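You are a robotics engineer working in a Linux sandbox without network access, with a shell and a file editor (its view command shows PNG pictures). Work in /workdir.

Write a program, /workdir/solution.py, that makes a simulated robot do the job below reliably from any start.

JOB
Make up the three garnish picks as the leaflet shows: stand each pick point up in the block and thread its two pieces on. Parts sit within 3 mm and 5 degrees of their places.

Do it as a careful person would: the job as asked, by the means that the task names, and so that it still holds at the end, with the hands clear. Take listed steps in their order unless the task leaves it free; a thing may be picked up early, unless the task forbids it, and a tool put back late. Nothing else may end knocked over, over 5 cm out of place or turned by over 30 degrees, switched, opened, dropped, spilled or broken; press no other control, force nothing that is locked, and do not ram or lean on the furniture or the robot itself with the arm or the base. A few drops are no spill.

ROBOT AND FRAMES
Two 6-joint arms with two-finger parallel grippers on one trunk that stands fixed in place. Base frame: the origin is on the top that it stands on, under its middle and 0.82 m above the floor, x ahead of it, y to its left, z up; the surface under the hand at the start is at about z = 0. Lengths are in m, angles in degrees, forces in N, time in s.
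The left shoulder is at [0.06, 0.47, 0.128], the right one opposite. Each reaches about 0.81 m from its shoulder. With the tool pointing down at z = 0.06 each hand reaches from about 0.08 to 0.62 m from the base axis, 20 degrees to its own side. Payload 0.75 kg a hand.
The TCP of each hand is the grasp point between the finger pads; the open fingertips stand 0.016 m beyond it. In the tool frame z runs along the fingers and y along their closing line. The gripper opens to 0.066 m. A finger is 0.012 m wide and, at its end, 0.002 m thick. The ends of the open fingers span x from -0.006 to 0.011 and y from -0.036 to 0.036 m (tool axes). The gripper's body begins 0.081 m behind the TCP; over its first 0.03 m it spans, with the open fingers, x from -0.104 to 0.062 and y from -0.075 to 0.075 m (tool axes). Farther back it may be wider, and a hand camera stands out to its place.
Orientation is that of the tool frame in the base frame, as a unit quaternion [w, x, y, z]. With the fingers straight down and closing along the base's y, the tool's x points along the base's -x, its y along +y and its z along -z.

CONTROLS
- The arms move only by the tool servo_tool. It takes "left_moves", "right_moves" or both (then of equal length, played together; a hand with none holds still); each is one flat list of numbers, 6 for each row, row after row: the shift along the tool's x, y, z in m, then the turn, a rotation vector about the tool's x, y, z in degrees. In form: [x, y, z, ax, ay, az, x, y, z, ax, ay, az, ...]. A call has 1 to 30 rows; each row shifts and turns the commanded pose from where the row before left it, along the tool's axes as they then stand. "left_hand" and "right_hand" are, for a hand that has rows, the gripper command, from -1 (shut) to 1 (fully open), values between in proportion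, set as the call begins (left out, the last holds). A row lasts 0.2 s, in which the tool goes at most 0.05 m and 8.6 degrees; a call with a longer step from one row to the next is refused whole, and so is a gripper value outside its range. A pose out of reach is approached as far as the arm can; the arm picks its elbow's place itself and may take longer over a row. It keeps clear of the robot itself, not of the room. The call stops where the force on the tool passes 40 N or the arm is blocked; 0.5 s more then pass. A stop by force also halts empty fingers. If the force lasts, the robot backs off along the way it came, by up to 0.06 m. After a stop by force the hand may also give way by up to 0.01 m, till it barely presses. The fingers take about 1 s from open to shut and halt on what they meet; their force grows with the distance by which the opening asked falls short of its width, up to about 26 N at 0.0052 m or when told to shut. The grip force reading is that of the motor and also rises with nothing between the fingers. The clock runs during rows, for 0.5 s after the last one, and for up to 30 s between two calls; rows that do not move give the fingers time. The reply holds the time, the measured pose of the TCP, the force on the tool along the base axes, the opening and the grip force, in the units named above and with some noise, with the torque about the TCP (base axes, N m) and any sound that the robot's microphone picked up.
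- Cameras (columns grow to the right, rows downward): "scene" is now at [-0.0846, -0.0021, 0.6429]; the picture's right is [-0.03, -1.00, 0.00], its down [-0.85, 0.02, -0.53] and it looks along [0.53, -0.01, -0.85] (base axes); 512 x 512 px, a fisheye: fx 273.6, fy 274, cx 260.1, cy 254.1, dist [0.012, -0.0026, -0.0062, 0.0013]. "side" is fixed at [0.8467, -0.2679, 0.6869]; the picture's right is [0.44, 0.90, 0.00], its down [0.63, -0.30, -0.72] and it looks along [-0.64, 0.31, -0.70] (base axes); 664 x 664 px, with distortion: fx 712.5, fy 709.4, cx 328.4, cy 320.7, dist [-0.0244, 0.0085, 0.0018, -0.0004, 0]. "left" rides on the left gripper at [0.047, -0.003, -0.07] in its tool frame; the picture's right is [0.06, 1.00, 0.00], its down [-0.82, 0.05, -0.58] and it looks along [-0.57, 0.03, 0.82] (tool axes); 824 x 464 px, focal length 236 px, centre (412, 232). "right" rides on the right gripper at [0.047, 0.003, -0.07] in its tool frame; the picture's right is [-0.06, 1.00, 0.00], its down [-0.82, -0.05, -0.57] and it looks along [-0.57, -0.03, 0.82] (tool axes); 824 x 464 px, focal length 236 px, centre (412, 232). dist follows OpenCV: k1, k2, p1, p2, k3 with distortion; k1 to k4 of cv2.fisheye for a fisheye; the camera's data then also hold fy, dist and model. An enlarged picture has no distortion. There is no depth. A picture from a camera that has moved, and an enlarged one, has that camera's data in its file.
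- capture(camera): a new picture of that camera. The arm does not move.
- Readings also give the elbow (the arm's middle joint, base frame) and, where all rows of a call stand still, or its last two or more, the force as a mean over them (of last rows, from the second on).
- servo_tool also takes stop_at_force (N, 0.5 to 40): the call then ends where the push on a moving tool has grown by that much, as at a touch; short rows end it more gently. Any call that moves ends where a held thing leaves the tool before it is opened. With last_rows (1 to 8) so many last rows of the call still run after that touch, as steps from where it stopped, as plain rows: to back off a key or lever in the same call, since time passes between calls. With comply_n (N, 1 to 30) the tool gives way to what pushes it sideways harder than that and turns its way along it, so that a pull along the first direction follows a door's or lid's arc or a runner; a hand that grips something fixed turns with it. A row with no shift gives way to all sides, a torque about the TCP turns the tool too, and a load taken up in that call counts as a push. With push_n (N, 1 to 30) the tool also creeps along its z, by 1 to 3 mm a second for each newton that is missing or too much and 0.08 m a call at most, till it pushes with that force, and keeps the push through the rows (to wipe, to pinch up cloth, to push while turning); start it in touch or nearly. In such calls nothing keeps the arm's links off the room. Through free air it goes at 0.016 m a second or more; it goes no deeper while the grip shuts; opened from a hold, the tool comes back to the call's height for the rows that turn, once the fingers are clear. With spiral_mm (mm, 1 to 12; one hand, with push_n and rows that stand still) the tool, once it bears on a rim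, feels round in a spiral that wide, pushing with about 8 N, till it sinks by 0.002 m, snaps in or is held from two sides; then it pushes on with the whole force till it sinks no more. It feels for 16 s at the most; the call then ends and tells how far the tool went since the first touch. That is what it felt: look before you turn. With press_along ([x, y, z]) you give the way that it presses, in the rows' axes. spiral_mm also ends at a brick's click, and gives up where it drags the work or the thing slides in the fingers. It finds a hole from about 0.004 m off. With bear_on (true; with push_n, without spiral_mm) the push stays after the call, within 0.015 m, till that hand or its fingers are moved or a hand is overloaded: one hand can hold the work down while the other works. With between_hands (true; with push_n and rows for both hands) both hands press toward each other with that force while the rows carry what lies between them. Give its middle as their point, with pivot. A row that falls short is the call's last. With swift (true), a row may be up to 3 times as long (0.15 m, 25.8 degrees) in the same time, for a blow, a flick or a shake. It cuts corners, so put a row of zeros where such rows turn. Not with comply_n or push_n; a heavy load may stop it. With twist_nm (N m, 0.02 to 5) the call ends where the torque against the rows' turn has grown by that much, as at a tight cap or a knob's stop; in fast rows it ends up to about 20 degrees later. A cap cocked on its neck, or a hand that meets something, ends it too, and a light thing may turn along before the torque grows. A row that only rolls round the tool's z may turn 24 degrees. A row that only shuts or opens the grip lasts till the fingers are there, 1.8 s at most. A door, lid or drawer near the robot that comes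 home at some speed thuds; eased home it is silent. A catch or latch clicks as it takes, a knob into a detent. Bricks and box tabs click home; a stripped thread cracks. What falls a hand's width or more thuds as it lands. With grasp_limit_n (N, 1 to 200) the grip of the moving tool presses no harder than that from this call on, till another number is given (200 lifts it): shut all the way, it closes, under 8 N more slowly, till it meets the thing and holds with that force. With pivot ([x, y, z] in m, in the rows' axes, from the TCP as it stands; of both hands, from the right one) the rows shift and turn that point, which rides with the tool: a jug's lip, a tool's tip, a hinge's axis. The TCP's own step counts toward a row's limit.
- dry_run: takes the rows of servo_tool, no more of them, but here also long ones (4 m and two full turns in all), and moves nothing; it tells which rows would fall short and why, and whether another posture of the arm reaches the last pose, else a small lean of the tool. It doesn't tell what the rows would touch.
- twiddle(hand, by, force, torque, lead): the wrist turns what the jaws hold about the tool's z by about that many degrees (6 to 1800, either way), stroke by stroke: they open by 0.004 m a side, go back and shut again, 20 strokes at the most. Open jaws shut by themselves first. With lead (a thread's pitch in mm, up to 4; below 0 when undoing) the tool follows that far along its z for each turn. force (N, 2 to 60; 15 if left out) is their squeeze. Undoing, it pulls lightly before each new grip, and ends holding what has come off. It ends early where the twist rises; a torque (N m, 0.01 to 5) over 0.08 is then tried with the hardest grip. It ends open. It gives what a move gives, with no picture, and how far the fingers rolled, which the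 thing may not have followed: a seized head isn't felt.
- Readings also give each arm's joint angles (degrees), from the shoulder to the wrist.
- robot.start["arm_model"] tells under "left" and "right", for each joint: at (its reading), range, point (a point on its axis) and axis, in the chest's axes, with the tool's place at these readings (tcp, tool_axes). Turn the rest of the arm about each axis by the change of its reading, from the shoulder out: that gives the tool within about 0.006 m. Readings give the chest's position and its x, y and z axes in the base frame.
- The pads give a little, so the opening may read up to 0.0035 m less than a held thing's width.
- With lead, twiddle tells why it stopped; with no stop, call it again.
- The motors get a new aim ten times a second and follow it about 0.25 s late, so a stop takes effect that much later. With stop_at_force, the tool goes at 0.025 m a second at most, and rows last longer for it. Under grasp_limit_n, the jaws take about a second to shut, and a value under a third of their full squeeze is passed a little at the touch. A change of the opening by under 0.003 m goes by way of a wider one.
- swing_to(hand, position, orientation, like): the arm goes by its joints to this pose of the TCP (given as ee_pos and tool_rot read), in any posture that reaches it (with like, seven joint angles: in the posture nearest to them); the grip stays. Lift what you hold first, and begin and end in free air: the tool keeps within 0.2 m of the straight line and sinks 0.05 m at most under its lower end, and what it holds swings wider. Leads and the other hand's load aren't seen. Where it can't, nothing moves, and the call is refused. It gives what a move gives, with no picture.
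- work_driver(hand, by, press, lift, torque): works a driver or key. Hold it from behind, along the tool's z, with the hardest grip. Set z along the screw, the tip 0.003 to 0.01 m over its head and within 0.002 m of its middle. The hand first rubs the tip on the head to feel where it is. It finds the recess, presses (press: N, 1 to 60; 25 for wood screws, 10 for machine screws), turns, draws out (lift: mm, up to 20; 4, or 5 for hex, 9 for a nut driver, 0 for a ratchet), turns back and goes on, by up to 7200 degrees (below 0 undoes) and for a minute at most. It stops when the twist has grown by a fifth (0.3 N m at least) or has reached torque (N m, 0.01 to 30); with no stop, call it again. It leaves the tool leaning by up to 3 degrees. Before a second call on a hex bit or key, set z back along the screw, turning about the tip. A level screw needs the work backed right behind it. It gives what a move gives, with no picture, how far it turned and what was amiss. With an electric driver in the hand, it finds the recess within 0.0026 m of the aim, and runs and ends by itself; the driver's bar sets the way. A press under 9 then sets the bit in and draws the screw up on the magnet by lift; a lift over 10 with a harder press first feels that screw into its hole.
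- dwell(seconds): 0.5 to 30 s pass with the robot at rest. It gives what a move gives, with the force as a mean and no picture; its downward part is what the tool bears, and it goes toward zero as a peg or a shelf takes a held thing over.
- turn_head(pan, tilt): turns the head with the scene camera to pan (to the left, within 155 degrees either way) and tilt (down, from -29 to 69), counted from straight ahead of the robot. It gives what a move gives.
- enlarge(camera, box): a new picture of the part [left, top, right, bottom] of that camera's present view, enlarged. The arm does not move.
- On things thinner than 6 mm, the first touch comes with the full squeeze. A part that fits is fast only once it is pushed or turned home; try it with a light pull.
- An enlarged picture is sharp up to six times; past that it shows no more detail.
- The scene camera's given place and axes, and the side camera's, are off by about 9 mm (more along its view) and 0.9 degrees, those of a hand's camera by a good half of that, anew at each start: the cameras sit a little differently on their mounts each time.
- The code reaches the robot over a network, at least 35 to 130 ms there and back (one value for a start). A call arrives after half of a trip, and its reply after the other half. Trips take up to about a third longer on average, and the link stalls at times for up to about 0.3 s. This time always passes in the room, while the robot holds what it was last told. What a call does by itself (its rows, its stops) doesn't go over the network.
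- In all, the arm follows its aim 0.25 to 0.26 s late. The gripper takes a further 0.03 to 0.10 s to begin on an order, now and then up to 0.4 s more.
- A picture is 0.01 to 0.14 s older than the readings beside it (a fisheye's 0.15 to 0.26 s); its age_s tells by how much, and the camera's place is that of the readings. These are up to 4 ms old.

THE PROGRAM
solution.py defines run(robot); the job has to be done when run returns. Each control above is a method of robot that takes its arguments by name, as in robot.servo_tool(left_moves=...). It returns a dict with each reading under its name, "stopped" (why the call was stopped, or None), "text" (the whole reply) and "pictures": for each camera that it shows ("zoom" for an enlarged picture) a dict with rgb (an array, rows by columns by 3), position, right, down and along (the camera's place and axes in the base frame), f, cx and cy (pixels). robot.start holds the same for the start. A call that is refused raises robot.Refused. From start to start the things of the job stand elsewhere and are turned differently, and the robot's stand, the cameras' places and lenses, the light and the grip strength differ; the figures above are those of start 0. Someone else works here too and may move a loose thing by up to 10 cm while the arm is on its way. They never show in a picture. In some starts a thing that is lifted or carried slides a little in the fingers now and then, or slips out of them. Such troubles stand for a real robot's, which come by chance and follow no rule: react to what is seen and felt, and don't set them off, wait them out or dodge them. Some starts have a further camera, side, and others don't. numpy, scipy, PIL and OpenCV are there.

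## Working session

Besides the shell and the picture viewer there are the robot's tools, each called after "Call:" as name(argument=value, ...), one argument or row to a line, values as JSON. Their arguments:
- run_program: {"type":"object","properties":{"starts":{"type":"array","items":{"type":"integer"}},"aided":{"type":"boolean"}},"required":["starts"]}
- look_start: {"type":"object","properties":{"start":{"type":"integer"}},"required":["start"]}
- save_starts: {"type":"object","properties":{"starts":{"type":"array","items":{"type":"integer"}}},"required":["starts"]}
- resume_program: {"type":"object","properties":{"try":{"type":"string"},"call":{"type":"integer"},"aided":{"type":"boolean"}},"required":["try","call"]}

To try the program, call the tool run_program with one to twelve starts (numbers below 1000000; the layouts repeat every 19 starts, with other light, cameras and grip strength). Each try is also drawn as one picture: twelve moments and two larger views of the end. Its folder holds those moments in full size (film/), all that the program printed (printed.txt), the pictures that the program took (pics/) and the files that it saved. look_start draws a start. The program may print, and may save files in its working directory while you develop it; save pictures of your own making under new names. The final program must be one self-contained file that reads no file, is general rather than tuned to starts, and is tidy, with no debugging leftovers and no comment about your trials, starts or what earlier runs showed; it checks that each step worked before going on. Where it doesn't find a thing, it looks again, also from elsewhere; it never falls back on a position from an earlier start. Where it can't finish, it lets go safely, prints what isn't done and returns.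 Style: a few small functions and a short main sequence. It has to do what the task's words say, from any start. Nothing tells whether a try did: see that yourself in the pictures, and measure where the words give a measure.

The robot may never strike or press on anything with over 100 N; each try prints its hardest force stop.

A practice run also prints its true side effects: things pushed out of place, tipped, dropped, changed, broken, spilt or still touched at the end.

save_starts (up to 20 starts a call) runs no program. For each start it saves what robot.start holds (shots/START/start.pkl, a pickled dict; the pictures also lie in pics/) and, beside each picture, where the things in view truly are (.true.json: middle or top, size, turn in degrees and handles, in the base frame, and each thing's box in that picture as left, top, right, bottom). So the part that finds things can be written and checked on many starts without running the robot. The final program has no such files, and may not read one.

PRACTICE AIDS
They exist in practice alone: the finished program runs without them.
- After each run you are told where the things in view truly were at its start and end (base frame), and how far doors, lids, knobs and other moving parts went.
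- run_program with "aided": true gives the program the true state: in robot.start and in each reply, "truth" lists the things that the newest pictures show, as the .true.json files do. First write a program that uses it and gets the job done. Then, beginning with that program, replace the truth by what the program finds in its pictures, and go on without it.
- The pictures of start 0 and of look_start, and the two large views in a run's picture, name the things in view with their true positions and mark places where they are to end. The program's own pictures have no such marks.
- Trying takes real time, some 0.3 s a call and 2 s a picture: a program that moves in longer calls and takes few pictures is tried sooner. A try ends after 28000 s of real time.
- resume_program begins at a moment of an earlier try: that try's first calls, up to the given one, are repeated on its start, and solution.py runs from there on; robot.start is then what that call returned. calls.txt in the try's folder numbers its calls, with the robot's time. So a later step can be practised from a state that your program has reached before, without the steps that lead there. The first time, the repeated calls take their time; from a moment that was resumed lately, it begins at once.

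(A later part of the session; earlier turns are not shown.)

```bash
cd /workdir && wc -l core.py cand_032.py && diff cand_032.py core.py; cat hdr.py; cat solution.py | tail -30
```

```text
  1180 core.py
  1175 cand_032.py
  2355 total
11c11
< from itertools import chain, islice, permutations, product
---
> from itertools import chain, cycle, islice, permutations, product
442a443,445
>     def turning_to(self, poses):
>         return norm(to_step(inv(self.pose) @ poses)[..., 3:])
> 
555a559
>         blur = np.outer(np.maximum(norm(place(seen)) / 0.26, 1), doubt(0.3, 0.2))
560c564
<             errors = to_step(inv(block) @ self.pose_at(joints) @ self.mount @ seen) / doubt(0.3, 0.2)
---
>             errors = to_step(inv(block) @ self.pose_at(joints) @ self.mount @ seen) / blur
640,641c644,645
<     def __init__(self, robot, done):
<         robot.turn_head(pan=-10, tilt=60)
---
>     def __init__(self, robot, done, pans):
>         robot.turn_head(pan=next(pans), tilt=60)
648a653
>         self.survey()
818,820c823,824
<     """The tool poses that take hold of a thing across its axis or by its flat ends, grouped by their tilt."""
<     turns = np.arange(0, 360, 15) * DEG
<     endwise = np.abs(np.sin(turns)) * norm(axis(thing.pose)[:2])
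---
>     """The tool poses that take hold of a thing, grouped by their tilt."""
>     point, held, turns = place(thing.pose), PAD, np.arange(0, 360, 15) * DEG
823,824d826
<     else:
<         point, held, turns = place(thing.pose), PAD, turns[(endwise < 0.24) | (endwise > 0.98)]
827a830,835
> def askew(thing, poses):
>     """Which grasps close neither across a thing's axis nor on its flat ends."""
>     endwise = np.abs(dot(poses[:, :3, 1], axis(thing.pose)))
>     return (0.24 < endwise) & (endwise < 0.98)
> 
> 
843,844c851,852
< def best_move(arms, thing, goal, obstacles):
<     """The arm and grasp that best bring a thing to the goal."""
---
> def best_move(arms, thing, goal, obstacles, inertia=0):
>     """The arm and grasp that best bring a thing to the goal. Inertia favours the way the hand is turned now."""
847,848c855,856
<         costs = awkwardness(arm, poses, HOVER, width(thing) + GAPE, obstacles)
<         costs += 0.02 * norm(arm.joints_for(poses)[:, [3, 5]])
---
>         costs = awkwardness(arm, poses, HOVER, width(thing) + GAPE, obstacles) + DOABLE * askew(thing, poses)
>         costs += 0.02 * norm(arm.joints_for(poses)[:, [3, 5]]) + inertia * arm.turning_to(poses) ** 2
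915,917c923,926
< def outlooks(arm, table, point):
<     """Joint angles from which the hand's camera has a clear view of a point, the steepest first."""
<     choices = product(range(0, 360, 20), (-30, 0, 20, 40), (-25, 0, 25), (110, 190))
---
> def outlooks(arm, table, point, tilts=(-30, 0, 20, 40), distances=(110, 190), wanted=15):
>     """Joint angles from which the hand's camera has a clear view of a point, the steepest first.
>     Where the arm hardly gets near enough, views from further back are added."""
>     choices = product(range(0, 360, 20), tilts, (-25, 0, 25), distances)
922c931,934
<     return arm.joints_for(poses[np.argsort(poses[:, 2, 2] + 0.02 * np.abs(arm.joints_for(poses)[:, 5]))])
---
>     joints = arm.joints_for(poses[np.argsort(poses[:, 2, 2] + 0.02 * np.abs(arm.joints_for(poses)[:, 5]))])
>     if len(joints) >= wanted or max(distances) > 700:
>         return joints
>     return np.r_[joints, outlooks(arm, table, point, range(20, 61, 10), [max(distances) + 50], wanted - len(joints))]
948d959
<     table.survey()
961,962c972,973
<     moved = table.find(BLOCK, [table.look(surroundings(Thing(BLOCK, block)))]) - block
<     if len(sightings) < 6 or np.sort(misfits)[-2] > 6 or norm(place(moved)) > 2 * MM:
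---
>     table.survey()
>     if len(sightings) < 6 or np.sort(misfits)[-2] > 6 or norm(place(table.block - block)) > 2 * MM:
972,973c983,984
<         for joints in [] if table.due() else outlooks(arm, table, point)[:1]:
<             travel(arm, table, joints)
---
>         if not table.due():
>             travel(arm, table, outlooks(arm, table, point)[0])
1010,1013c1021
<     grasp, obstacles = nearest(arm, np.concatenate(grasps(thing))), table.obstacles()
<     load = Thing(thing.shape, inv(grasp) @ thing.pose)
<     cost = awkwardness(arm, grasp[None], HOVER, width(load) + GAPE, obstacles)
<     cost += best_goal(arm, load, move.goal, obstacles)[0] + norm(to_step(inv(arm.pose) @ grasp)[3:])
---
>     cost, _, _, grasp, _ = best_move([arm], thing, move.goal, table.obstacles(), inertia=2)
1016a1025
>     load = Thing(thing.shape, inv(grasp) @ thing.pose)
1039,1043d1047
< def nearest(arm, poses):
<     """The tool pose that takes the least turning from here."""
<     return poses[norm(to_step(inv(arm.pose) @ poses)[:, 3:]).argmin()]
< 
< 
1045c1049,1050
<     return nearest(arm, releases(arm.load, pose))
---
>     """The tool pose that puts the load in this pose with the least turning."""
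>     return min(releases(arm.load, pose), key=arm.turning_to)
1163c1168
<         table = persist(Table, robot, done)
---
>         table = persist(Table, robot, done, cycle([-10, 15, -35]))
import sys; sys.path.insert(0,'/workdir')
import dev, core; from dev import P,st,d,truth
dev.install()
from core import *
import pickle,time,resource,traceback
dev.after(Arm,'calibrate',lambda r,a,*k: len(r)>7 and P('cal',r,d(a.shoulder,a.base),a.offsets/DEG))
dev.after(Arm,'settle',lambda r,a,p,*k: P('settle',(place(a.pose)-place(p))*1e3,d(p,a.pose)[3:]))
dev.after(Arm,'glide',lambda r,a,p,*k: P('glide',(place(a.pose)-place(p))*1e3,d(p,a.pose)[3:]))
dev.after(Arm,'open_to',lambda r,a,w,**k: P('open %.1f -> %.1f'%(w*1e3,a.opening*1e3)))
_lags=open('lags.pkl','wb')
dev.after(Arm,'follow',lambda r,a,path,*k: (pickle.dump((st.n,a.side,path[[0,-1]],a.aim,a.joints,a.lags[-1],k),_lags),_lags.flush()))
dev.after(core,'next_move',lambda r,*a: P('NEXT',r[0],r[1].arm.side,r[1].thing.shape.name,'%.2f'%r[1].cost,place(r[1].thing.pose),None if r[1].grasp is None else round(np.arcsin(-r[1].grasp[2,0])/DEG)))
dev.after(core,'relay',lambda r,*a: r and P('RELAY',r.arm.side,'%.2f'%r.cost))
dev.after(core,'carry',lambda r,a,*k: P('carry tilt %.0f'%(angle(axis(r),-Z)/DEG),a.joints/DEG))
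dev.after(core,'stand',lambda r,a,t,k: P('STOOD',place(inv(t.block@seat(k,0))@a.pose@a.load.pose)*1e3))
dev.after(core,'in_hand',lambda r,a,**k: P('load',place(a.load.pose)*1e3,axis(a.load.pose)))
_adv=core.advance
def advance(arms,table):
    dev.save(table.done,arms,table); _adv(arms,table)
core.advance=advance
def full(robot):
    try: core.run(robot)
    except Exception: P('CRASH',traceback.format_exc()); raise
    robot.capture(camera='scene'); pickle.dump(st.truth,open('end.pkl','wb'))
    P('END cpu %.0f'%time.process_time(),'MB',resource.getrusage(0).ru_maxrss//1024)
_rest=Arm.rest_at
def rest_at(a,j):
    before=a.pose; n=st.n; _rest(a,j)
    if norm(j-PARKED)>.01 or st.n==n: P('rest_at',st.n-n,(place(a.pose)-place(before))*1e3)
Arm.rest_at=rest_at
def advance(arms,table):
    dev.save(table.done,arms,table); _adv(arms,table)
core.advance=advance
def full(robot):
    try: core.run(robot)
    except Exception: P('CRASH',traceback.format_exc()); raise
    robot.capture(camera='scene'); pickle.dump(st.truth,open('end.pkl','wb'))
    P('END cpu %.0f'%time.process_time(),'MB',resource.getrusage(0).ru_maxrss//1024)
_rest=Arm.rest_at
def rest_at(a,j):
    before=a.pose; n=st.n; _rest(a,j)
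    if norm(j-PARKED)>.01 or st.n==n: P('rest_at',st.n-n,(place(a.pose)-place(before))*1e3)
Arm.rest_at=rest_at
T={12:(.33,-.36,-6),31:(.3,-.33,15),50:(.37,-.33,-30),9:(.28,-.40,-90),28:(.28,-.33,-80),16:(.31,-.30,-24),4:(.2,-.3,178),0:(.39,-.10,-70),2:(.36,-.12,-45),3:(.36,.03,20),7:(.33,-.1,-140),10:(.40,.03,-87)}
def shove(robot):
    x,y,yaw=T[dev.startno()]; arms=[Arm(robot,s) for s in('left','right')]; a=arms[1]
    for b in arms: b.swing_to(PARKED)
    t=Table(robot,[0,0,0],cycle([-10])); persist(learn_arm,a,t)
    for i in range(5):
        way=np.array([x,y,0])-place(t.block)*[1,1,0]; an=(yaw*DEG-heading(t.block[:3,0])+np.pi)%(2*np.pi)-np.pi; P('SHOVE',place(t.block),way,an/DEG)
        if norm(way)<.015 and abs(an)<.2: break
        g=nearest(a,t.block@hand_at(np.array([0,26,-4])*MM,np.array([0,np.pi]),0,FINGERTIP))
        with suppress(Setback):
            a.open_to(.036); travel(a,t,a.joints_for(shift(HOVER)@g)); a.glide(shift(.01*Z)@g); a.settle(shift(.008*Z)@g,MM); a.glide(g,.2); a.open_to(0,grasp_limit_n=200)
            a.glide(shift(place(t.block)+way)@turn(Z,an)@shift(-place(t.block))@g,.15)
        with suppress(Setback): a.rest_at(a.joints); a.open_to(.036)
        a.glide(shift(HOVER)@a.pose); park(a,t); t.survey()
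    a.open_to(.066); robot.start=dict(robot.dwell(seconds=1),pictures={s:snap(robot,s) for s in('left','right')}); P('SHOVED',place(t.block),angle(axis(t.block),Z)/DEG)
def run(robot):
    robot=dev.Robot(robot); shove(robot); full(robot)
```

```bash
cd /workdir && sed -n 1,420p core.py
```

```text
"""Makes up three garnish picks: stands the picks in the block, then threads the lower and the upper pieces on.

Things are located by fitting their outlines to the pictures. Each arm first calibrates itself against the block,
since its readings are too far off for this work. Then the parts are moved one at a time, each after a fresh look at
the counter; every step is checked, and one that fails is planned anew.
"""

from collections import Counter, namedtuple
from contextlib import contextmanager, suppress
from functools import cache
from itertools import chain, cycle, islice, permutations, product

import cv2
import numpy as np
from scipy.optimize import least_squares
from scipy.spatial.transform import Rotation

MM, DEG = 0.001, np.pi / 180
X, Y, Z = np.eye(3)


# ---- Geometry: poses are 4 x 4 matrices, and every helper also takes stacks of them ----

def norm(v):
    return np.sqrt(dot(v, v))


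def dot(a, b):
    return np.einsum('...i,...i->...', a, b)


def unit(v):
    return v / (norm(v)[..., None] + 1e-12)


def shift(vector):
    vector = np.asarray(vector, float)
    pose = np.tile(np.eye(4), vector.shape[:-1] + (1, 1))
    pose[..., :3, 3] = vector
    return pose


def turn(axis, angle=1.0):
    vector = np.asarray(angle, float)[..., None] * axis
    pose = shift(0 * vector)
    pose[..., :3, :3] = Rotation.from_rotvec(vector.reshape(-1, 3)).as_matrix().reshape(vector.shape + (3,))
    return pose


def to_pose(step):
    return shift(step[..., :3]) @ turn(step[..., 3:])


def to_step(pose):
    angles = Rotation.from_matrix(pose[..., :3, :3].reshape(-1, 3, 3)).as_rotvec()
    return np.concatenate([place(pose), angles.reshape(place(pose).shape)], -1)


def place(pose):
    return pose[..., :3, 3]


def axis(pose):
    return pose[..., :3, 2]


def apply(pose, points):
    return points @ np.swapaxes(pose[..., :3, :3], -1, -2) + pose[..., None, :3, 3]


def swing(a, b):
    """The shortest turn that takes direction a to direction b."""
    return turn(unit(np.cross(a, b)), angle(a, b))


def angle(a, b):
    return np.arctan2(norm(np.cross(a, b)), dot(a, b))


inv = np.linalg.inv


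# ---- Kinematics of an arm, from its shoulder ----

UPPER_ARM, FOREARM, WRIST = np.array([0.05955, 0, 0.3]), 0.3, 0.1997
JOINT_RANGE = np.array([[-168, -98, 17, -165, 14, -168], [168, 66, 172, 165, 122, 168]]) * DEG
FRICTION = np.array([0.25, 0.55, 0.35, 0.1, 0.1, 0.2]) * DEG
WAKE = np.array([0, 0, 0, 0, 0, 2]) * DEG  # A roll that makes the motors heed a very small change of aim.
PARKED = np.array([0, -30, 100, 0, 110, 0]) * DEG


def forward(joints):
    a, b, c, d, e, f = np.moveaxis(joints, -1, 0)
    return (turn(Z, a) @ turn(Y, b) @ shift(UPPER_ARM) @ turn(Y, c) @ shift(FOREARM * Z)
            @ turn(Z, d) @ turn(Y, e) @ turn(Z, f) @ shift(WRIST * Z))


def inverse(pose):
    x, y, z = np.moveaxis(place(pose) - WRIST * axis(pose), -1, 0)
    span, upper, kink = np.sqrt(x * x + y * y + z * z), norm(UPPER_ARM), angle(UPPER_ARM, Z)
    rise = np.arccos(np.clip((upper ** 2 + span ** 2 - FOREARM ** 2) / (2 * upper * span), -1, 1))
    bend = np.arccos(np.clip((span ** 2 - upper ** 2 - FOREARM ** 2) / (2 * upper * FOREARM), -1, 1))
    a, b, c = np.arctan2(y, x), np.arctan2(np.hypot(x, y), z) - rise - kink, bend + kink
    rest = turn(Y, -b - c) @ turn(Z, -a) @ pose
    return np.stack([a, b, c, np.arctan2(rest[..., 1, 2], rest[..., 0, 2]), angle(axis(rest), Z),
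                     np.arctan2(rest[..., 2, 1], -rest[..., 2, 0])], -1)


# ---- Shapes: what the things look like, as edges in their own frame and a colour ----

def crease(start, end, face, other_face, count, rounding=0.0):
    """Rows of point, tangent, the two faces that meet there and the rounding of the edge."""
    start, end = np.array(start, float), np.array(end, float)
    return [np.r_[start + t * (end - start), (end - start) / count, face, other_face, r]
            for t, r in zip((np.arange(count) + 1) / (count + 1), np.broadcast_to(rounding, count))]


def polygon(corners, count, face=Z):
    return [row for a, b in zip(corners, np.roll(corners, -1, 0)) for row in crease(a, b, face, face, count)]


def rectangle(middle, half_x, half_y):
    return np.array(middle) + np.array([[1, 1, 0], [-1, 1, 0], [-1, -1, 0], [1, -1, 0]]) * [half_x, half_y, 0]


def circle(count):
    return turn(Z, np.arange(count) * 2 * np.pi / count)[:, :3, 0]


def box(half_x, half_y, height, rounding, count):
    rows, corners = [], rectangle(rounding * Z, half_x - rounding, half_y - rounding)
    for a, b in zip(corners, np.roll(corners, -1, 0)):
        wall, up = np.cross(unit(b - a), Z), (height - 2 * rounding) * Z
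        rows += crease(a, b, wall, -Z, count, rounding) + crease(b + up, a + up, wall, Z, count, rounding)
        rows += crease(b, b + up, wall, unit(b - a), round(height / 3), rounding)
    return rows


def rim(radius, height, face, count, slope=None):
    """A round edge on a flat face: of a hole, or, given the slope of the wall, of a solid."""
    way = 2 * np.pi * radius / count * (-1 if slope is None else 1)
    return [np.r_[radius * out + height * face, way * np.cross(face, out), face,
                  0.9 * face if slope is None else unit(out + slope * face), 0] for out in circle(count)]


class Shape:
    """Edges come in mm. Colour is a range of log green, log red/green and log blue/green."""

    inset = 0.4 * MM, 1.5 * MM

    def __init__(self, name, creases, colour, contrast=0.15, inner=1.0):
        rows = np.array(creases)
        self.name, self.colour, self.contrast, self.inner = name, np.array(colour, np.float32).T, contrast, inner
        self.points, self.tangents, self.rounding = rows[:, :3] * MM, rows[:, 3:6] * MM, rows[:, 12] * MM
        self.faces, self.bounds = (rows[:, 6:9], rows[:, 9:12]), (self.points.min(0), self.points.max(0))

    def likeness(self, rgb):
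        colours = np.log(rgb) @ np.float32([[0, 1, 0], [1, -1, -1], [0, 0, 1]])
        outside = (colours - np.clip(colours, *self.colour)) / np.float32([0.3, 0.08, 0.08])
        return np.exp(-dot(outside, outside))

    def outline(self, eyes):
        """For each eye: edge points, their outward normals, seen lengths, and which lie inside the silhouette."""
        sight = unit(eyes[:, None] - self.points)
        front, other = (dot(sight, face) > 0 for face in self.faces)
        across = np.cross(self.tangents, sight) * np.where(front, 1, -1)[..., None]
        inner = front & other & (dot(*self.faces) < 0.99)
        bulge = unit(np.where(inner[..., None], sum(self.faces), across)) * self.rounding[:, None]
        return self.points + bulge, unit(across), norm(across) * np.where(inner, self.inner, front | other), inner


class Piece(Shape):
    """A barrel with two flat ends and a hole along z."""

    inset = 2.3 * MM, 2.3 * MM

    def __init__(self, name, radius, half, colour, contrast, end=6.3, hole=4):
        tall = half / np.sqrt(1 - (end / radius) ** 2)
        slope = half / end * (radius / tall) ** 2
        ends = [row for up in (Z, -Z) for row in rim(end, half, up, 20, slope) + rim(hole, half, up, 16)]
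        super().__init__(name, ends, colour, contrast)
        self.radius, self.half, self.radii = radius * MM, half * MM, np.array([radius, radius, tall]) * MM
        self.bounds = np.outer([-1, 1], [radius, radius, half]) * MM

    def outline(self, eyes):
        far = norm(eyes / self.radii)[:, None, None]
        ball = apply(swing(Z, eyes / self.radii), circle(40) * np.sqrt(np.abs(1 - far ** -2)) + Z / far)
        points = ball * self.radii
        lengths = norm(points - np.roll(points, 1, 1)) * (np.abs(points[..., 2]) < self.half)
        wall = points, unit(ball / self.radii), lengths, lengths < 0
        return [np.concatenate(pair, 1) for pair in zip(super().outline(eyes), wall)]


def block_edges():
    rows = []
    for x, y, _ in SOCKETS / MM:
        rows += polygon(rectangle([x, y, 0], 9.4, 9.4), 6) + polygon(rectangle([x, y, 0], 6.4, 6.4)[::-1], 4)
        rows += polygon(rectangle([x, -25, 0.35], 31, 8), 7)
    return rows


def shaft_edges(start):
    rows, tip = [], PICK_LENGTH / MM * Z
    for side in (X, -X):
        rows += crease(start * Z, tip - 9 * Z, side, -side, 20, 1.4)
        rows += 2 * crease(tip - 9 * Z, tip, side, -side, 5, np.linspace(1.25, 0.45, 5))
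        rows += 2 * crease(tip - side, tip + side, np.cross(Z, side), np.cross(Z, side), 1)
    return rows


def finger_corners(corners, opening):
    """The given corners of one finger (mm), for both fingers in the tool frame."""
    return [(corners * MM + opening / 2 * Y) * [1, side, 1] for side in (1, -1)]


def fingers(opening):
    left, right = finger_corners(FINGER[:5], opening)
    rows = [row for line in (left[::-1] / MM, right / MM) for a, b in zip(line, line[1:])
            for row in crease(a, b, -Z, -Z, min(12, int(2 * norm(b - a))))]
    return Shape('fingers', rows, [(2, 4.4), (-0.15, 0.12), (-0.12, 0.12)])


SOCKETS = np.array([[-70, 8, 0], [0, 8, 0], [70, 8, 0]]) * MM
SOCKET_DEPTH, BOARD_HEIGHT, HANDLE, PICK_LENGTH = np.array([16, 10, 26, 104]) * MM
FINGER = np.array([[-27.2, 7.05, -53.3], [-2.2, 0, 15.7], [7.7, 0, 15.7], [7.7, 1.37, 15.7], [17.1, 22.9, -31.8],
                   [18.7, 5.7, -38.3], [-27, 30, -53]])
KNUCKLE = np.array([[x, y, z] for x, z in ((19, -37), (26, -45), (27, -58), (15, -78), (-30, -78), (-28, -56))
                    for y in (6.8, 45)])

BLOCK = Shape('block', block_edges(), [(4.6, 6), (-0.05, 0.3), (-1.2, -0.14)])
BOARD = Shape('board', box(250, 95, 10, 1, 16), [(3.5, 6), (-1.5, -0.22), (-0.1, 0.25)], inner=0)
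BAMBOO = [(3.4, 6), (-0.12, 0.28), (-0.6, -0.16)]
PICK = Shape('pick', box(5.9, 5.9, HANDLE / MM, 1, 5) + shaft_edges(HANDLE / MM), BAMBOO, 0.08, inner=0.3)
POINT = Shape("pick's point", shaft_edges(62), BAMBOO, 0.08)
GREEN = Piece('green olive', 10.2, 13.1, [(2, 6), (-0.25, 0.03), (-3, -0.35)], 0.12)
BLACK = Piece('black olive', 9.8, 12, [(2, 4.4), (-0.1, 0.35), (0, 0.15)], 0.12)
CHERRY = Piece('cherry', 11, 10, [(2, 6), (0.5, 3), (-0.1, 0.35)], 0.12)
ONION = Piece('onion', 10.5, 9.75, [(3.9, 6), (-0.02, 0.09), (-0.35, -0.16)], 0.06)
LEAFLET = Shape('leaflet', [row for x in (-138, 0, 138) for row in polygon(rectangle([x, 0, 0], 60, 23), 12)],
                [(2, 4.7), (0.11, 0.5), (-0.3, -0.1)])
GLASS = Shape('glass', polygon(41 * circle(48), 1) + polygon(39 * circle(48)[::-1], 1),
              [(2, 4.75), (-0.1, 0.1), (-0.1, 0.1)])


# ---- Vision ----

class View:
    """A picture freed of its tint, with the pose of its camera."""

    def __init__(self, picture, pose, cast):
        rgb = cv2.GaussianBlur((picture['rgb'] / cast).astype(np.float32), (0, 0), 0.7) + 10
        self.image = np.dstack([rgb, np.ones_like(rgb[..., 0])])
        self.pose, self.focal, self.centre = pose, picture['f'], np.array([picture['cx'], picture['cy']]) - 0.5

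    def project(self, points, pose=np.eye(4)):
        local = apply(inv(self.pose) @ pose, points)
        return local[..., :2] / np.maximum(local[..., 2:], MM) * self.focal + self.centre

    def sample(self, pixels):
        """The colours at these pixels, and whether each is in sight."""
        grid = pixels.reshape(len(pixels), -1, 2).astype(np.float32)
        values = cv2.remap(self.image, grid, None, cv2.INTER_LINEAR, borderValue=(250, 250, 250, 0))
        values = values.reshape(pixels.shape[:-1] + (4,))
        return values[..., :3], values[..., 3] > 0.99

    def hide(self, corners, pose):
        """Rules out what lies behind a convex body."""
        mask = np.ones(self.image.shape[:2], np.uint8)
        cv2.fillConvexPoly(mask, cv2.convexHull(self.project(corners, pose).round().astype(np.int32)), 0)
        self.image[..., 3] *= mask


def find_edges(shape, poses, view, reach):
    """Searches across the outline. Gives how each point moves with the pose, its offset to the
    likeliest edge, that edge's strength, the length it stands for, and the search step."""
    points, normals, lengths, inner = shape.outline(place(inv(poses) @ view.pose))
    pixels = view.project(points, poses)
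    way = (view.project(points + 0.1 * MM * normals, poses) - pixels) / (0.1 * MM)
    step = np.maximum(reach / 5, np.maximum(0.8 / (norm(way) + 1), 0.15 * MM))
    line = np.float32(pixels[:, :, None] + (way * step[..., None])[:, :, None] * np.arange(-7, 8)[:, None])
    colours, seen = view.sample(line)
    jump = norm(colours[:, :, 2:] - colours[:, :, :-2])
    before, here, after = jump[..., :-2], jump[..., 1:-1], jump[..., 2:]
    contrast = norm(np.log(colours[:, :, 3:-1] / colours[:, :, 1:-3])) ** 2
    inset = np.float32(way * (2 * step).clip(*shape.inset)[..., None])[:, :, None]
    inside, outside = (shape.likeness(view.sample(line[:, :, 2:-2] + side * inset)[0]) for side in (-1, 1))
    strength = (0.25 + 0.75 * inside) * np.where(inner[..., None], 0.8, 1 - 0.5 * outside)
    strength *= contrast / (contrast + shape.contrast ** 2)
    strength *= (here >= before) & (here >= after) & seen[..., :-4] & seen[..., 4:]
    where = np.arange(-5, 6) + np.clip((after - before) / (np.abs(4 * here - 2 * (before + after)) + 1e-6), -0.5, 0.5)
    best = np.argmax(strength / (1 + (where / 5) ** 2), -1)[..., None]
    where, strength = (np.take_along_axis(values, best, -1)[..., 0] for values in (where, strength))
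    slopes = np.concatenate([normals, np.cross(points, normals)], -1)
    return slopes, where * step, strength, lengths * seen[..., 5:10].all(-1), step


def fit(shape, views, guesses, reach, spread):
    """Pulls each guessed pose onto the edges in the views, from up to `reach` away; `spread` is how far the
    first guess may be off in its six freedoms. Gives the best pose and the share of its outline that was found."""
    poses, home, stiffness = guesses, inv(guesses[0]), np.diag(spread ** -2 + doubt(20, 15) ** -2)
    reach = reach * 0.5 ** (np.arange(len(poses)) % 3)[:, None]
    views = [view for view in views if view.sample(view.project(shape.points, poses[:1]))[1].any()] or views[:1]
    for stage, span in enumerate(np.r_[1, 0.75 ** np.arange(8), 0, 0]):
        found = zip(*(find_edges(shape, poses, view, span * reach) for view in views))
        slopes, offsets, strength, lengths, steps = (np.concatenate(part, 1) for part in found)
        pull, misses = to_step(home @ poses) / spread ** 2, offsets
        trust = strength * np.sqrt(lengths / MM) / (steps ** 2 + (0.4 * MM) ** 2)
        for width in (6, 2.5, 1.2):
            weighted = np.swapaxes(slopes * (trust / (1 + (misses / steps / width) ** 2) ** 2)[..., None], 1, 2)
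            change = np.linalg.solve(weighted @ slopes + stiffness, weighted @ offsets[..., None] - pull[..., None])
            misses = offsets - (slopes @ change)[..., 0]
        poses = poses @ to_pose(change[..., 0])
        support, in_sight = (lengths * strength / (1 + (misses / steps) ** 4)).sum(1), lengths.sum(1)
        share = support / np.maximum(0.8 * in_sight + 0.2 * in_sight.max(), 0.25 * norm(shape.tangents).sum())
        score = share - 0.02 * np.log1p(norm(to_step(home @ poses) / spread) ** 2)
        keep = np.argsort(-score)[:max(6, len(poses) // (2 if stage > 1 else 1))]
        poses, reach, share = poses[keep], reach[keep], share[keep]
    return poses[0], share[0]


def scatter(pose, spread, count):
    steps = np.random.default_rng(0).normal(size=(count, 6)) * spread
    steps[0] = 0
    return pose @ to_pose(steps)


def doubt(mm, degrees):
    return np.r_[np.ones(3) * mm * MM, np.ones(3) * degrees * DEG]


def camera_pose(picture):
    pose = shift(picture['position'])
    pose[:3, :3] = Rotation.from_matrix(np.array([picture[k] for k in ('right', 'down', 'along')]).T).as_matrix()
    return pose


def colour_cast(picture):
    """The camera's tint, taken from the white counter."""
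    pixels = picture['rgb'][::3, ::3].reshape(-1, 3).astype(float)
    pixels = pixels[pixels.max(1) < 248]
    pixels = pixels[pixels.min(1) >= np.percentile(pixels.min(1), 80)]
    return np.median(pixels / pixels[:, 1:2], 0)


def all_axes(count):
    """Turns that spread z evenly over the upper half of the sphere."""
    index = np.arange(count)
    return turn(Z, index * 137.5 * DEG) @ turn(Y, np.arccos(1 - index / (count - 1)))


CELL = 2 * MM
COUNTER = np.stack(np.meshgrid(np.arange(0, 0.74, CELL), np.arange(-0.8, 0.55, CELL), 0, indexing='ij'), -1)[:, :, 0]
LYING = turn(Y, 90 * DEG) @ shift(-PICK_LENGTH / 2 * Z)
# Height at which a thing is sought, how far inside and outside its outline to probe (mm), turns tried, least match.
SEARCH = {BOARD: (5, 8, 8, 90, 0.3), BLOCK: (42, 1.5, 3, 90, 0.15), LEAFLET: (40, 8, 8, 90, 0.25),
          GLASS: (92, 1, 4, 1, 0.22), PICK: (14, 1.5, 4, 90, 0.25),
          **dict.fromkeys([GREEN, BLACK, CHERRY, ONION], (17, 5, 7, 1, 0.35))}


def spot(shape, views):
    """Matches the shape's outline on a plan of the counter. Yields rough poses, the best first."""
    height, inside, outside = np.array(SEARCH[shape][:3]) * MM
    turns, least = SEARCH[shape][3:]
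    posture, dimming = (LYING, 0.35) if shape is PICK else (np.eye(4), 1)  # Dimmed, dark wood cannot pass for bamboo.
    colours, seen = map(np.array, zip(*(view.sample(view.project(COUNTER + height * Z)) for view in views)))
    plan = (shape.likeness(dimming * colours) * seen).sum(0) / np.maximum(seen.sum(0), 1)
    plan = cv2.GaussianBlur(plan.astype(np.float32), (0, 0), 0.7)
    points, normals, lengths, inner = (part[0] for part in shape.outline(apply(inv(posture), 100 * Z[None])))
    probes = np.r_[points - inside * normals, points + outside * normals]
    weights = np.r_[lengths * ~inner, -lengths * ~inner] / (lengths * ~inner).sum()
    poses = turn(Z, np.arange(turns) * 2 * np.pi / turns) @ posture
    best, which = np.zeros_like(plan), np.zeros(plan.shape, int)
    for index, cells in enumerate(np.round(apply(poses, probes)[..., :2] / CELL).astype(int)):
        kernel = np.zeros(2 * np.abs(cells).max(0) + 1, np.float32)
        np.add.at(kernel, tuple((cells + np.abs(cells).max(0)).T), weights)
        match = cv2.filter2D(plan, -1, kernel, borderType=cv2.BORDER_REPLICATE)
        which[match > best], best = index, np.maximum(best, match)
    while best.max() > least:
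        cell = np.unravel_index(best.argmax(), best.shape)
        yield shift(COUNTER[cell] + height * Z) @ poses[which[cell]]
        cv2.circle(best, (int(cell[1]), int(cell[0])), 8, 0, -1)


# ---- The arms ----

class Setback(Exception):
    """A step did not work and has to be tried afresh."""


@contextmanager
def blaming(record, suspect):
    """Notes the suspect if the step fails, so that the next try goes another way."""
    try:
        yield
    except Setback:
        record.append(suspect)
        raise


def snap(robot, camera, box=None):
    if box is None:
        return robot.capture(camera=camera)['pictures'][camera]
    return robot.enlarge(camera=camera, box=box)['pictures']['zoom']


def box_around(pixels, picture, most):
    """The part of a picture that holds these pixels, to be enlarged `most` times at most."""
    size = np.array(picture['rgb'].shape[1::-1])
    low, high = np.clip(pixels.min(0), 0, size), np.clip(pixels.max(0), 0, size)
    half = size / 2 * np.clip(((high - low) / size).max(), 1 / most, 1)
    middle = np.clip((low + high) / 2, half, size - half)
    return np.r_[middle - half, middle + half].round().astype(int).tolist()


class Arm:
    """One arm with its camera. Poses are true ones: the errors of the readings are measured and taken out."""

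    def __init__(self, robot, side):
        self.robot, self.side, self.lens = robot, side, robot.start['pictures'][side]
        self.base = self.shoulder = shift([0.06, 0.47 if side == 'left' else -0.47, 0.128])
```

```bash
cd /workdir && sed -n 420,810p core.py
```

```text
        self.base = self.shoulder = shift([0.06, 0.47 if side == 'left' else -0.47, 0.128])
        self.offsets, self.cast, self.load = np.zeros(6), np.ones(3), None
        self.lags, self.failures = [], []
        self.read(robot.start)
        self.mount = self.listed_mount = inv(self.pose) @ camera_pose(self.lens)
        self.rest_at(self.joints)

    def read(self, reply):
        listed = shift(reply[self.side + '_ee_pos'])
        listed[:3, :3] = Rotation.from_quat(np.roll(reply[self.side + '_tool_rot'], -1)).as_matrix()
        self.joints, self.opening = inverse(inv(self.shoulder) @ listed), reply[self.side + '_grip_width']
        self.posture = [float(value) for value in reply[self.side + '_joint angles']]

    @property
    def pose(self):
        return self.pose_at(self.joints)

    def pose_at(self, joints):
        return self.base @ forward(joints + self.offsets)

    def joints_for(self, pose):
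        return inverse(inv(self.base) @ pose) - self.offsets

    def turning_to(self, poses):
        return norm(to_step(inv(self.pose) @ poses)[..., 3:])

    def leeway(self, pose):
        """How far the joints stay from their ends at this pose; below zero it is out of reach."""
        joints = self.joints_for(pose)
        return (np.minimum(joints - JOINT_RANGE[0], JOINT_RANGE[1] - joints) / [1, 1, 1.6, 1, 1, 1]).min(-1)

    def send(self, aims, **options):
        """Leads the motors' aim through these joint angles, one row each."""
        for first in range(0, len(aims), 30):
            part = np.vstack([self.aim, aims[first:first + 30]])
            rows = to_step(inv(forward(part[:-1])) @ forward(part[1:])) / np.repeat([1, DEG], 3)
            reply = self.robot.servo_tool(**{self.side + '_moves': rows.ravel().tolist()}, **options)
            self.read(reply)
            self.aim = part[-1]
            if reply['stopped'] or 'push_n' in options:
                self.rest_at(self.joints)
            if reply['stopped']:
                self.load = None if 'left the tool' in reply['stopped'] else self.load
                raise Setback(f"the {self.side} arm was stopped: {reply['stopped']}")

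    def rest_at(self, joints):
        """Gives the motors their aim outright; rows can only shift it."""
        self.aim = joints + self.lag(joints, 0)
        pose = self.shoulder @ forward(self.aim)
        orientation = np.roll(Rotation.from_matrix(pose[:3, :3]).as_quat(), 1).tolist()
        with suppress(self.robot.Refused):
            self.read(self.robot.swing_to(hand=self.side, position=place(pose).tolist(), orientation=orientation,
                                          like=self.posture))

    def loads(self, joints, way):
        """For each joint: one, the lever of the hand's weight, and the way it turns."""
        heights = (forward(joints + np.vstack([np.zeros(6), 1e-4 * np.eye(6)])) @ shift(-0.12 * Z))[:, 2, 3]
        return np.c_[np.ones(6), (heights[1:] - heights[0]) / 1e-4 / 0.2, way * np.ones(6)]

    def lag(self, joints, way):
        """How far the joints rest behind their aim from sag and friction, learnt from the moves so far."""
        matrix, vector = np.tile(np.diag([0.02, 0.02, 1]), (6, 1, 1)), np.outer(FRICTION, Z)
        for age, (then, loads, lag) in enumerate(reversed(self.lags)):
            weighted = loads * loads[:, 2:] ** 4 * 0.95 ** age / (1 + (norm((then - joints)[:5]) / (30 * DEG)) ** 2)
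            matrix, vector = matrix + weighted[..., None] * loads[:, None], vector + weighted * lag[:, None]
        return dot(np.linalg.solve(matrix, vector[..., None])[..., 0], self.loads(joints, way))

    def follow(self, path, pace=1.0):
        """Runs along a finely divided path of joint angles through free air."""
        steps = to_step(inv(forward(path[:-1])) @ forward(path[1:]))
        effort = np.max([norm(steps[:, :3]) / 0.03, norm(steps[:, 3:]) / (6 * DEG),
                         np.abs(np.diff(path, axis=0)).max(1) / (7 * DEG)], 0) / pace + 1e-9
        marks = np.linspace(0, 1, int(1.25 * effort.sum()) + 3)
        marks = (marks - 0.04 * np.sin(2 * np.pi * marks)) * effort.sum()
        rows = np.array([np.interp(marks, np.r_[0, effort.cumsum()], joint) for joint in path.T]).T
        last = rows[-1] - rows[max(0, len(rows) - 5)]
        way = np.tanh(last / (0.15 * DEG))
        blend = np.minimum(np.arange(len(rows)) / 2, 1)[:, None]
        aims = rows + (1 - blend) * (self.aim - rows[0]) + blend * self.lag(rows[-1], way)
        self.send(np.vstack([aims[1:], aims[-1] + WAKE, [aims[-1]] * 5]))
        self.lags.append((rows[-1], self.loads(rows[-1], way), self.aim - self.joints))

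    def swing_to(self, joints):
        self.follow(np.linspace(self.joints, joints, 40))

    def glide(self, pose, pace=0.4):
        """Goes straight to a pose."""
        for _ in range(2):
            step = to_step(inv(self.pose) @ pose)
            self.follow(self.joints_for(self.pose @ to_pose(np.linspace(0 * step, step, 20))), pace)
            if norm(place(self.pose - pose)) < 8 * MM:
                return
            self.lags.pop()
            self.rest_at(self.joints)
        raise Setback(f'the {self.side} hand is held up on its way')

    def settle(self, pose, within, point=0 * Z):
        """Nudges the joints through their friction until a point of the tool is that close to its place."""
        goal, trim, before, gain = self.joints_for(pose), 0, 0, 0.85
        for attempt in range(12):
            if norm(place((self.pose - pose) @ shift(point))) < within * (1 + attempt / 10):
                return
            way = np.tanh((goal - self.joints) / (0.04 * DEG))
            gain = np.where(way * before < -0.9, 0.75 * gain, gain)
            trim, before = np.where(way * before > 0, trim + 0.8 * (goal - self.joints), 0), way
            aim = goal + self.lag(goal, gain * way) + trim.clip(-DEG, DEG)
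            self.send([aim + WAKE] + [aim] * 5)
        self.rest_at(self.joints)
        raise Setback(f'the {self.side} hand does not come to its place')

    def open_to(self, width, **options):
        self.send([self.aim] * 7, **{self.side + '_hand': float(np.clip(width / 0.033 - 1, -1, 1))}, **options)

    def look(self, points=None, most=4):
        """A view from the hand, enlarged around the given points, with the fingers ruled out."""
        box = None
        if points is not None:
            box = box_around(View(self.lens, self.pose @ self.mount, self.cast).project(points), self.lens, most)
        picture = snap(self.robot, self.side, box)
        self.joints = inverse(inv(self.shoulder) @ camera_pose(picture) @ inv(self.listed_mount))
        view = View(picture, self.pose @ self.mount, self.cast)
        for corners in finger_corners(FINGER, self.opening - 0.6 * MM) + finger_corners(KNUCKLE, self.opening):
            view.hide(corners, self.pose)
        return view

    def find_mount(self):
        """Measures the camera's tint, and where it sits on the hand from how it sees the fingers."""
        picture = snap(self.robot, self.side)
        self.cast = colour_cast(picture)
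        pose, share = fit(fingers(self.opening), [View(picture, self.listed_mount, self.cast)],
                          scatter(np.eye(4), doubt(6, 0), 100), 5 * MM, doubt(10, 0.3))
        if share < 0.45:
            raise Setback(f'the {self.side} camera does not make out its fingers')
        self.mount = inv(pose) @ self.listed_mount

    def calibrate(self, sightings, block, mount):
        """Fits the base, the joints' zeros and the camera's mount to sightings of the block. Gives their misfits."""
        joints, seen = map(np.array, zip(*sightings))
        scale = np.r_[doubt(8, 0.8), np.ones(6) * 2 * DEG, doubt(1, 0.2)]
        blur = np.outer(np.maximum(norm(place(seen)) / 0.26, 1), doubt(0.3, 0.2))

        def misfit(values):
            base, self.offsets, camera = (values * scale).reshape(3, 6)
            self.base, self.mount = self.shoulder @ to_pose(base), mount @ to_pose(camera)
            errors = to_step(inv(block) @ self.pose_at(joints) @ self.mount @ seen) / blur
            return np.r_[errors.ravel(), values]
        return norm(misfit(least_squares(misfit, np.zeros(18), loss='soft_l1').x)[:-18].reshape(-1, 6))


# ---- What stands where ----

RECIPE = [[PICK, GREEN, BLACK], [PICK, CHERRY, CHERRY], [PICK, ONION, GREEN]]
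DRINKS = ['Martini', 'Manhattan', 'Gibson']
CUBE = np.array([[x, y, z] for x in (-1, 1) for y in (-1, 1) for z in (-1, 1)])
ROUGH = doubt(3, 200)
Thing = namedtuple('Thing', 'shape pose')
Solid = namedtuple('Solid', 'pose half rounding own', defaults=[False])


def solid(pose, centre, half, rounding=0, own=False):
    return Solid(pose @ shift(np.array(centre) * MM), np.array(half) * MM, rounding * MM, own)


def solids_of(thing):
    if thing.shape is PICK:
        return [solid(thing.pose, 13 * Z, [5, 5, 12], 1), solid(thing.pose, 65 * Z, 40 * Z, 1.5)]
    return [Solid(thing.pose, max(thing.shape.half - thing.shape.radius, 0) * Z, thing.shape.radius + 0.5 * MM)]


def distance(body, points):
    beyond = np.abs((points - place(body.pose)) @ body.pose[:3, :3]) - body.half
    return norm(np.maximum(beyond, 0)) + np.minimum(beyond.max(-1), 0) - body.rounding


def surroundings(thing, margin=12 * MM):
    """Corners of the room that a thing takes up, with a margin."""
    return apply(thing.pose, np.where(CUBE < 0, *thing.shape.bounds) + CUBE * margin)


def middle(thing):
    return place(solids_of(thing)[0].pose)


def width(thing, direction=Y):
    if thing.shape is PICK:
        return 12 * MM
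    return 2 * np.interp(dot(axis(thing.pose), direction) ** 2, [0, 1], [thing.shape.radius, thing.shape.half])


def sight(look, thing, spread, least=0.3, more_views=()):
    """Takes a close look at a thing that should be about here. Gives the thing as seen, and the view."""
    spread = np.minimum(spread, doubt(3, 2)) if thing.shape is PICK else spread
    view, guesses = look(surroundings(thing)), scatter(thing.pose, np.minimum(1.5 * spread, doubt(2, 8)), 60)
    pose, share = fit(thing.shape, [view, *more_views], guesses, 3 * MM, spread)
    if spread[3] > np.pi:
        pose, share = fit(thing.shape, [view], shift(place(pose)) @ all_axes(240), 3 * MM, spread)
    if share < least:
        raise Setback(f'the {thing.shape.name} is not where it should be')
    return Thing(thing.shape, pose), view


def confirm(looks, thing, spread, least=0.3):
    """The exact pose of a thing that has to be very near this one, from the first camera that shows it there."""
    for look in looks:
        with suppress(Setback):
            pose = sight(look, thing, spread, least)[0].pose
            if norm(place(pose - thing.pose)) < 5 * MM:
                return pose
    raise Setback(f'the {thing.shape.name} is not in its place')


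def heading(direction):
    return np.arctan2(direction[1], direction[0])


def seat(socket, level):
    """Where a part belongs, in the block's frame."""
    halves = [piece.half for piece in RECIPE[socket][1:level + 1]]
    return shift(SOCKETS[socket] + ((HANDLE + 2 * sum(halves) - halves[-1] if level else 0) - SOCKET_DEPTH) * Z)


class Table:
    """The things on the counter as the head camera sees them."""

    def __init__(self, robot, done, pans):
        robot.turn_head(pan=next(pans), tilt=60)
        robot.dwell(seconds=1)
        self.robot, self.lens = robot, snap(robot, 'scene')
        self.eye, self.cast = camera_pose(self.lens), colour_cast(self.lens)
        self.known, self.loose, self.misses, self.done = {}, [], [], done
        board = self.find(BOARD, self.overview())
        level = shift(place(self.eye)) @ swing(axis(board), Z) @ shift(-place(self.eye))
        self.eye, self.known = shift(-place(level @ board) * Z) @ level @ self.eye, {}
        self.survey()

    @property
    def block(self):
        return self.known[BLOCK]

    def look(self, points, most=6):
        local = apply(inv(self.eye), points)
        pixels = unit(local[:, :2]) * angle(local, Z)[:, None] * self.lens['f'] + [self.lens['cx'], self.lens['cy']]
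        return View(snap(self.robot, 'scene', box_around(pixels, self.lens, most)), self.eye, self.cast)

    def overview(self):
        return [self.look(np.array([[x, y, 0]]), 3.6) for x in (0.19, 0.4) for y in (-0.44, -0.12, 0.18)]

    def find(self, shape, views):
        """The pose of the board or the block: where it was, or else wherever it shows."""
        for guess in chain([self.known[shape]] if shape in self.known else [], islice(spot(shape, views), 3)):
            _, inside, outside = SEARCH[shape][:3]
            depths = np.outer(4 * outside * MM * np.sin(np.arange(96)), unit(place(guess - views[0].pose)))
            guesses = shift(depths) @ scatter(guess, doubt(outside, 1), len(depths))
            pose, share = fit(shape, views, guesses, (inside + 3) * MM, doubt(20, 5))
            if shape is BLOCK:  # Its outline also matches one socket along.
                pose, share = fit(shape, views, pose @ shift(SOCKETS[[1, 0, 2]] * X), 2 * MM, doubt(100, 5))
            if share > 0.5:
                return pose
        raise Setback(f'the {shape.name} is not to be seen')

    def survey(self):
        """Finds the board, the block, what stands about and the parts that are still loose."""
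        views = self.overview()
        self.known[BOARD] = self.find(BOARD, views)
        self.known[BLOCK] = self.find(BLOCK, views)
        assembly = [Thing(BLOCK, self.block)] + self.placed()
        self.block_view = self.look(np.vstack([surroundings(thing) for thing in assembly]))
        self.known[BLOCK] = self.find(BLOCK, [self.block_view])
        for shape, nearest_x in ((LEAFLET, self.known[BOARD][0, 3]), (GLASS, 0)):
            poses = (pose for pose in spot(shape, views) if apply(pose, shape.points)[:, 0].min() > nearest_x
                     and distance(self.fixtures()[2], apply(pose, shape.points)).min() > 0)
            self.known.update((shape, pose) for pose in islice(poses, 1))
        before, self.loose = self.loose, []
        self.seek(views, self.look, before)

    def seek(self, views, look, before=()):
        """Adds the missing parts that show in these views, the clear ones before the doubtful ones."""
        for least in (0.45, 0.33):
            for shape in self.missing():
                guesses = [self.rested(Thing(shape, pose), views[0]) for pose in islice(spot(shape, views), 25)]
                for guess in islice(filter(self.could_be_new, guesses), 6):
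                    with suppress(Setback):
                        self.loose += filter(self.could_be_new, [self.identify(guess, look, before, least)])

    def identify(self, guess, look, before, least):
        """The part known to lie here, or what a closer look shows. Places where a hand found nothing count less."""
        for old in before:
            if old.shape is guess.shape and norm(middle(old) - middle(guess)) < 5 * MM:
                return old
        misses = sum(norm(middle(guess) - miss) < 10 * MM for miss in self.misses)
        return self.rested(*sight(look, guess, ROUGH, least + 0.05 * misses))

    def could_be_new(self, thing):
        gaps = (distance(body, middle(thing)) for body in self.obstacles())
        return thing.shape in self.missing() and min(gaps) > 2 * MM

    def missing(self):
        wanted = Counter(shape for row, done in zip(RECIPE, self.done) for shape in row[done:])
        return wanted - Counter(thing.shape for thing in self.loose)

    def all_of(self, shape):
        """The loose parts of a kind. Any that lie on the block are in the way and go first."""
        things = [thing for thing in self.loose if thing.shape is shape]
        return [thing for thing in things if distance(self.fixtures()[2], middle(thing) - 15 * MM * Z) < 0] or things

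    def parts_for(self, socket):
        return self.all_of(RECIPE[socket][self.done[socket]])

    def due(self):
        """The sockets whose next part is at hand and in turn: picks first, then lower pieces, then upper."""
        return [socket for socket in range(3) if self.done[socket] == min(self.done) and self.parts_for(socket)]

    def forget(self, thing):
        self.loose = [other for other in self.loose if other is not thing]

    def rested(self, thing, view):
        """The thing moved along the line of sight until it lies on the block, the board or the counter."""
        ray, rise = middle(thing) - place(view.pose), width(thing, Z) / 2
        for top, half in ((self.block, [0.11, 0.04]), (self.known[BOARD] @ shift(BOARD_HEIGHT * Z), [0.25, 0.095]),
                          (np.eye(4), np.inf)):
            way = ray * (rise - dot(middle(thing) - place(top), axis(top))) / dot(ray, axis(top))
            if (np.abs((middle(thing) + way - place(top)) @ top[:3, :2]) < half).all():
                return Thing(thing.shape, shift(way) @ thing.pose)

    def part_at(self, socket, level):
        return Thing(RECIPE[socket][level], self.block @ seat(socket, level))

    def placed(self):
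        return [self.part_at(socket, level) for socket in range(3) for level in range(self.done[socket])]

    def tick_off(self, socket, look):
        """Counts a socket's next part as done, provided that it is seen in its place."""
        shape, pose = self.part_at(socket, self.done[socket])
        confirm([look], Thing(POINT if shape is PICK else shape, pose), doubt(1, 2))
        self.done[socket] += 1

    def fixtures(self):
        world = np.eye(4)
        bodies = [solid(world, -500 * Z, [2000, 2000, 500]), solid(self.known[BOARD], 5 * Z, [250, 95, 5]),
                  solid(self.block, -18 * Z, [108, 38, 18]), solid(world, 300 * Z, 300 * Z, 55, own=True)]
        bodies += [solid(world, [60, y, 0], 125 * Z, 110, own=True) for y in (470, -470)]
        if LEAFLET in self.known:
            sheet = self.known[LEAFLET] @ turn(Z, np.pi * (self.known[LEAFLET][0, 1] < 0))
            bodies.append(solid(sheet @ turn(X, 55 * DEG), [0, 110, -150], [220, 175, 150]))
        if GLASS in self.known:
            bodies.append(solid(self.known[GLASS], -50 * Z, [20, 20, 30], 25))
        return bodies

    def obstacles(self, but=None):
        things = [thing for thing in self.loose + self.placed() if thing is not but]
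        return self.fixtures() + [part for thing in things for part in solids_of(thing)]


# ---- Planning ----

# The hand as balls (x, y, z and radius in mm, tool frame): one finger from its pad outward, and the rest.
FINGER_BALLS = np.array([[-1, 1, 14.5, 1.3], [6.5, 1, 14.5, 1.3], [-3, 2.8, 8, 2.3], [7, 2.8, 8, 2.3], [-4, 5, 0, 4],
                         [7, 5, 0, 4], [-6, 8, -12, 6.5], [7, 8, -12, 6.5], [-9, 12.5, -28, 9.5], [8, 12.5, -28, 9.5],
                         [-13, 21, -50, 15], [13, 21, -50, 15], [-13, 23, -70, 16], [13, 23, -70, 16]])
BODY_BALLS = np.array([[x, y, -94, 15] for x in (-12, 12) for y in (-62, -38, -13, 13, 38, 62)]
                      + [[x, y, z, r] for x, z, r in ((-92, -108, 15), (-98, -125, 18), (-65, -125, 22))
                         for y in (-16, 16)]
                      + [[50, 0, -73, 14], [35, 0, -85, 13], [0, 0, -130, 40], [0, 0, -165, 40], [0, 0, -200, 40]])
FINGERTIP, PAD = np.array([[2.75, 0, 15.7], [2.5, 0, 9.5]]) * MM
PICK_GRIP, GAPE, HOVER, DOABLE = 21 * MM, 10 * MM, 45 * MM * Z, 1.0
SPINS = turn(Z, np.arange(0, 360, 15) * DEG)
Goal = namedtuple('Goal', 'poses rise')  # The poses in which a part may be let go, and the way up from them.
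Move = namedtuple('Move', 'cost arm thing grasp goal')


def hand_at(point, azimuth, tilt, held=PAD):
    """A tool pose with `held` at the point and the fingers leaning toward the azimuth."""
    return shift(point) @ turn(Z, azimuth) @ turn(Y, np.pi - tilt) @ shift(-held)


def balls_along(body):
    centres = apply(body.pose, np.linspace(-1, 1, 7)[:, None] * body.half * Z)
    return np.c_[centres, np.full(7, body.half[0] + body.rounding)]


def crowding(arm, poses, opening, obstacles, room=4 * MM, load=None):
    """A cost for each tool pose: none with room to spare, one where the hand touches something."""
    sides = [np.c_[side, FINGER_BALLS[:, 3] * MM] for side in finger_corners(FINGER_BALLS[:, :3], opening)]
    balls = np.vstack([BODY_BALLS * MM, *sides, *map(balls_along, solids_of(load) if load else [])])
    radii = balls[:, 3]
    # The robot keeps clear of its own body by its readings.
    centres = [apply(each, balls[:, :3]) for each in (poses, arm.shoulder @ forward(arm.joints_for(poses)))]
    gaps = [((distance(body, centres[body.own]) - radii) / (room + 0.7 * radii)).min(-1) for body in obstacles]
    return (np.maximum(1 - np.array(gaps), 0) ** 3).sum(0)
```

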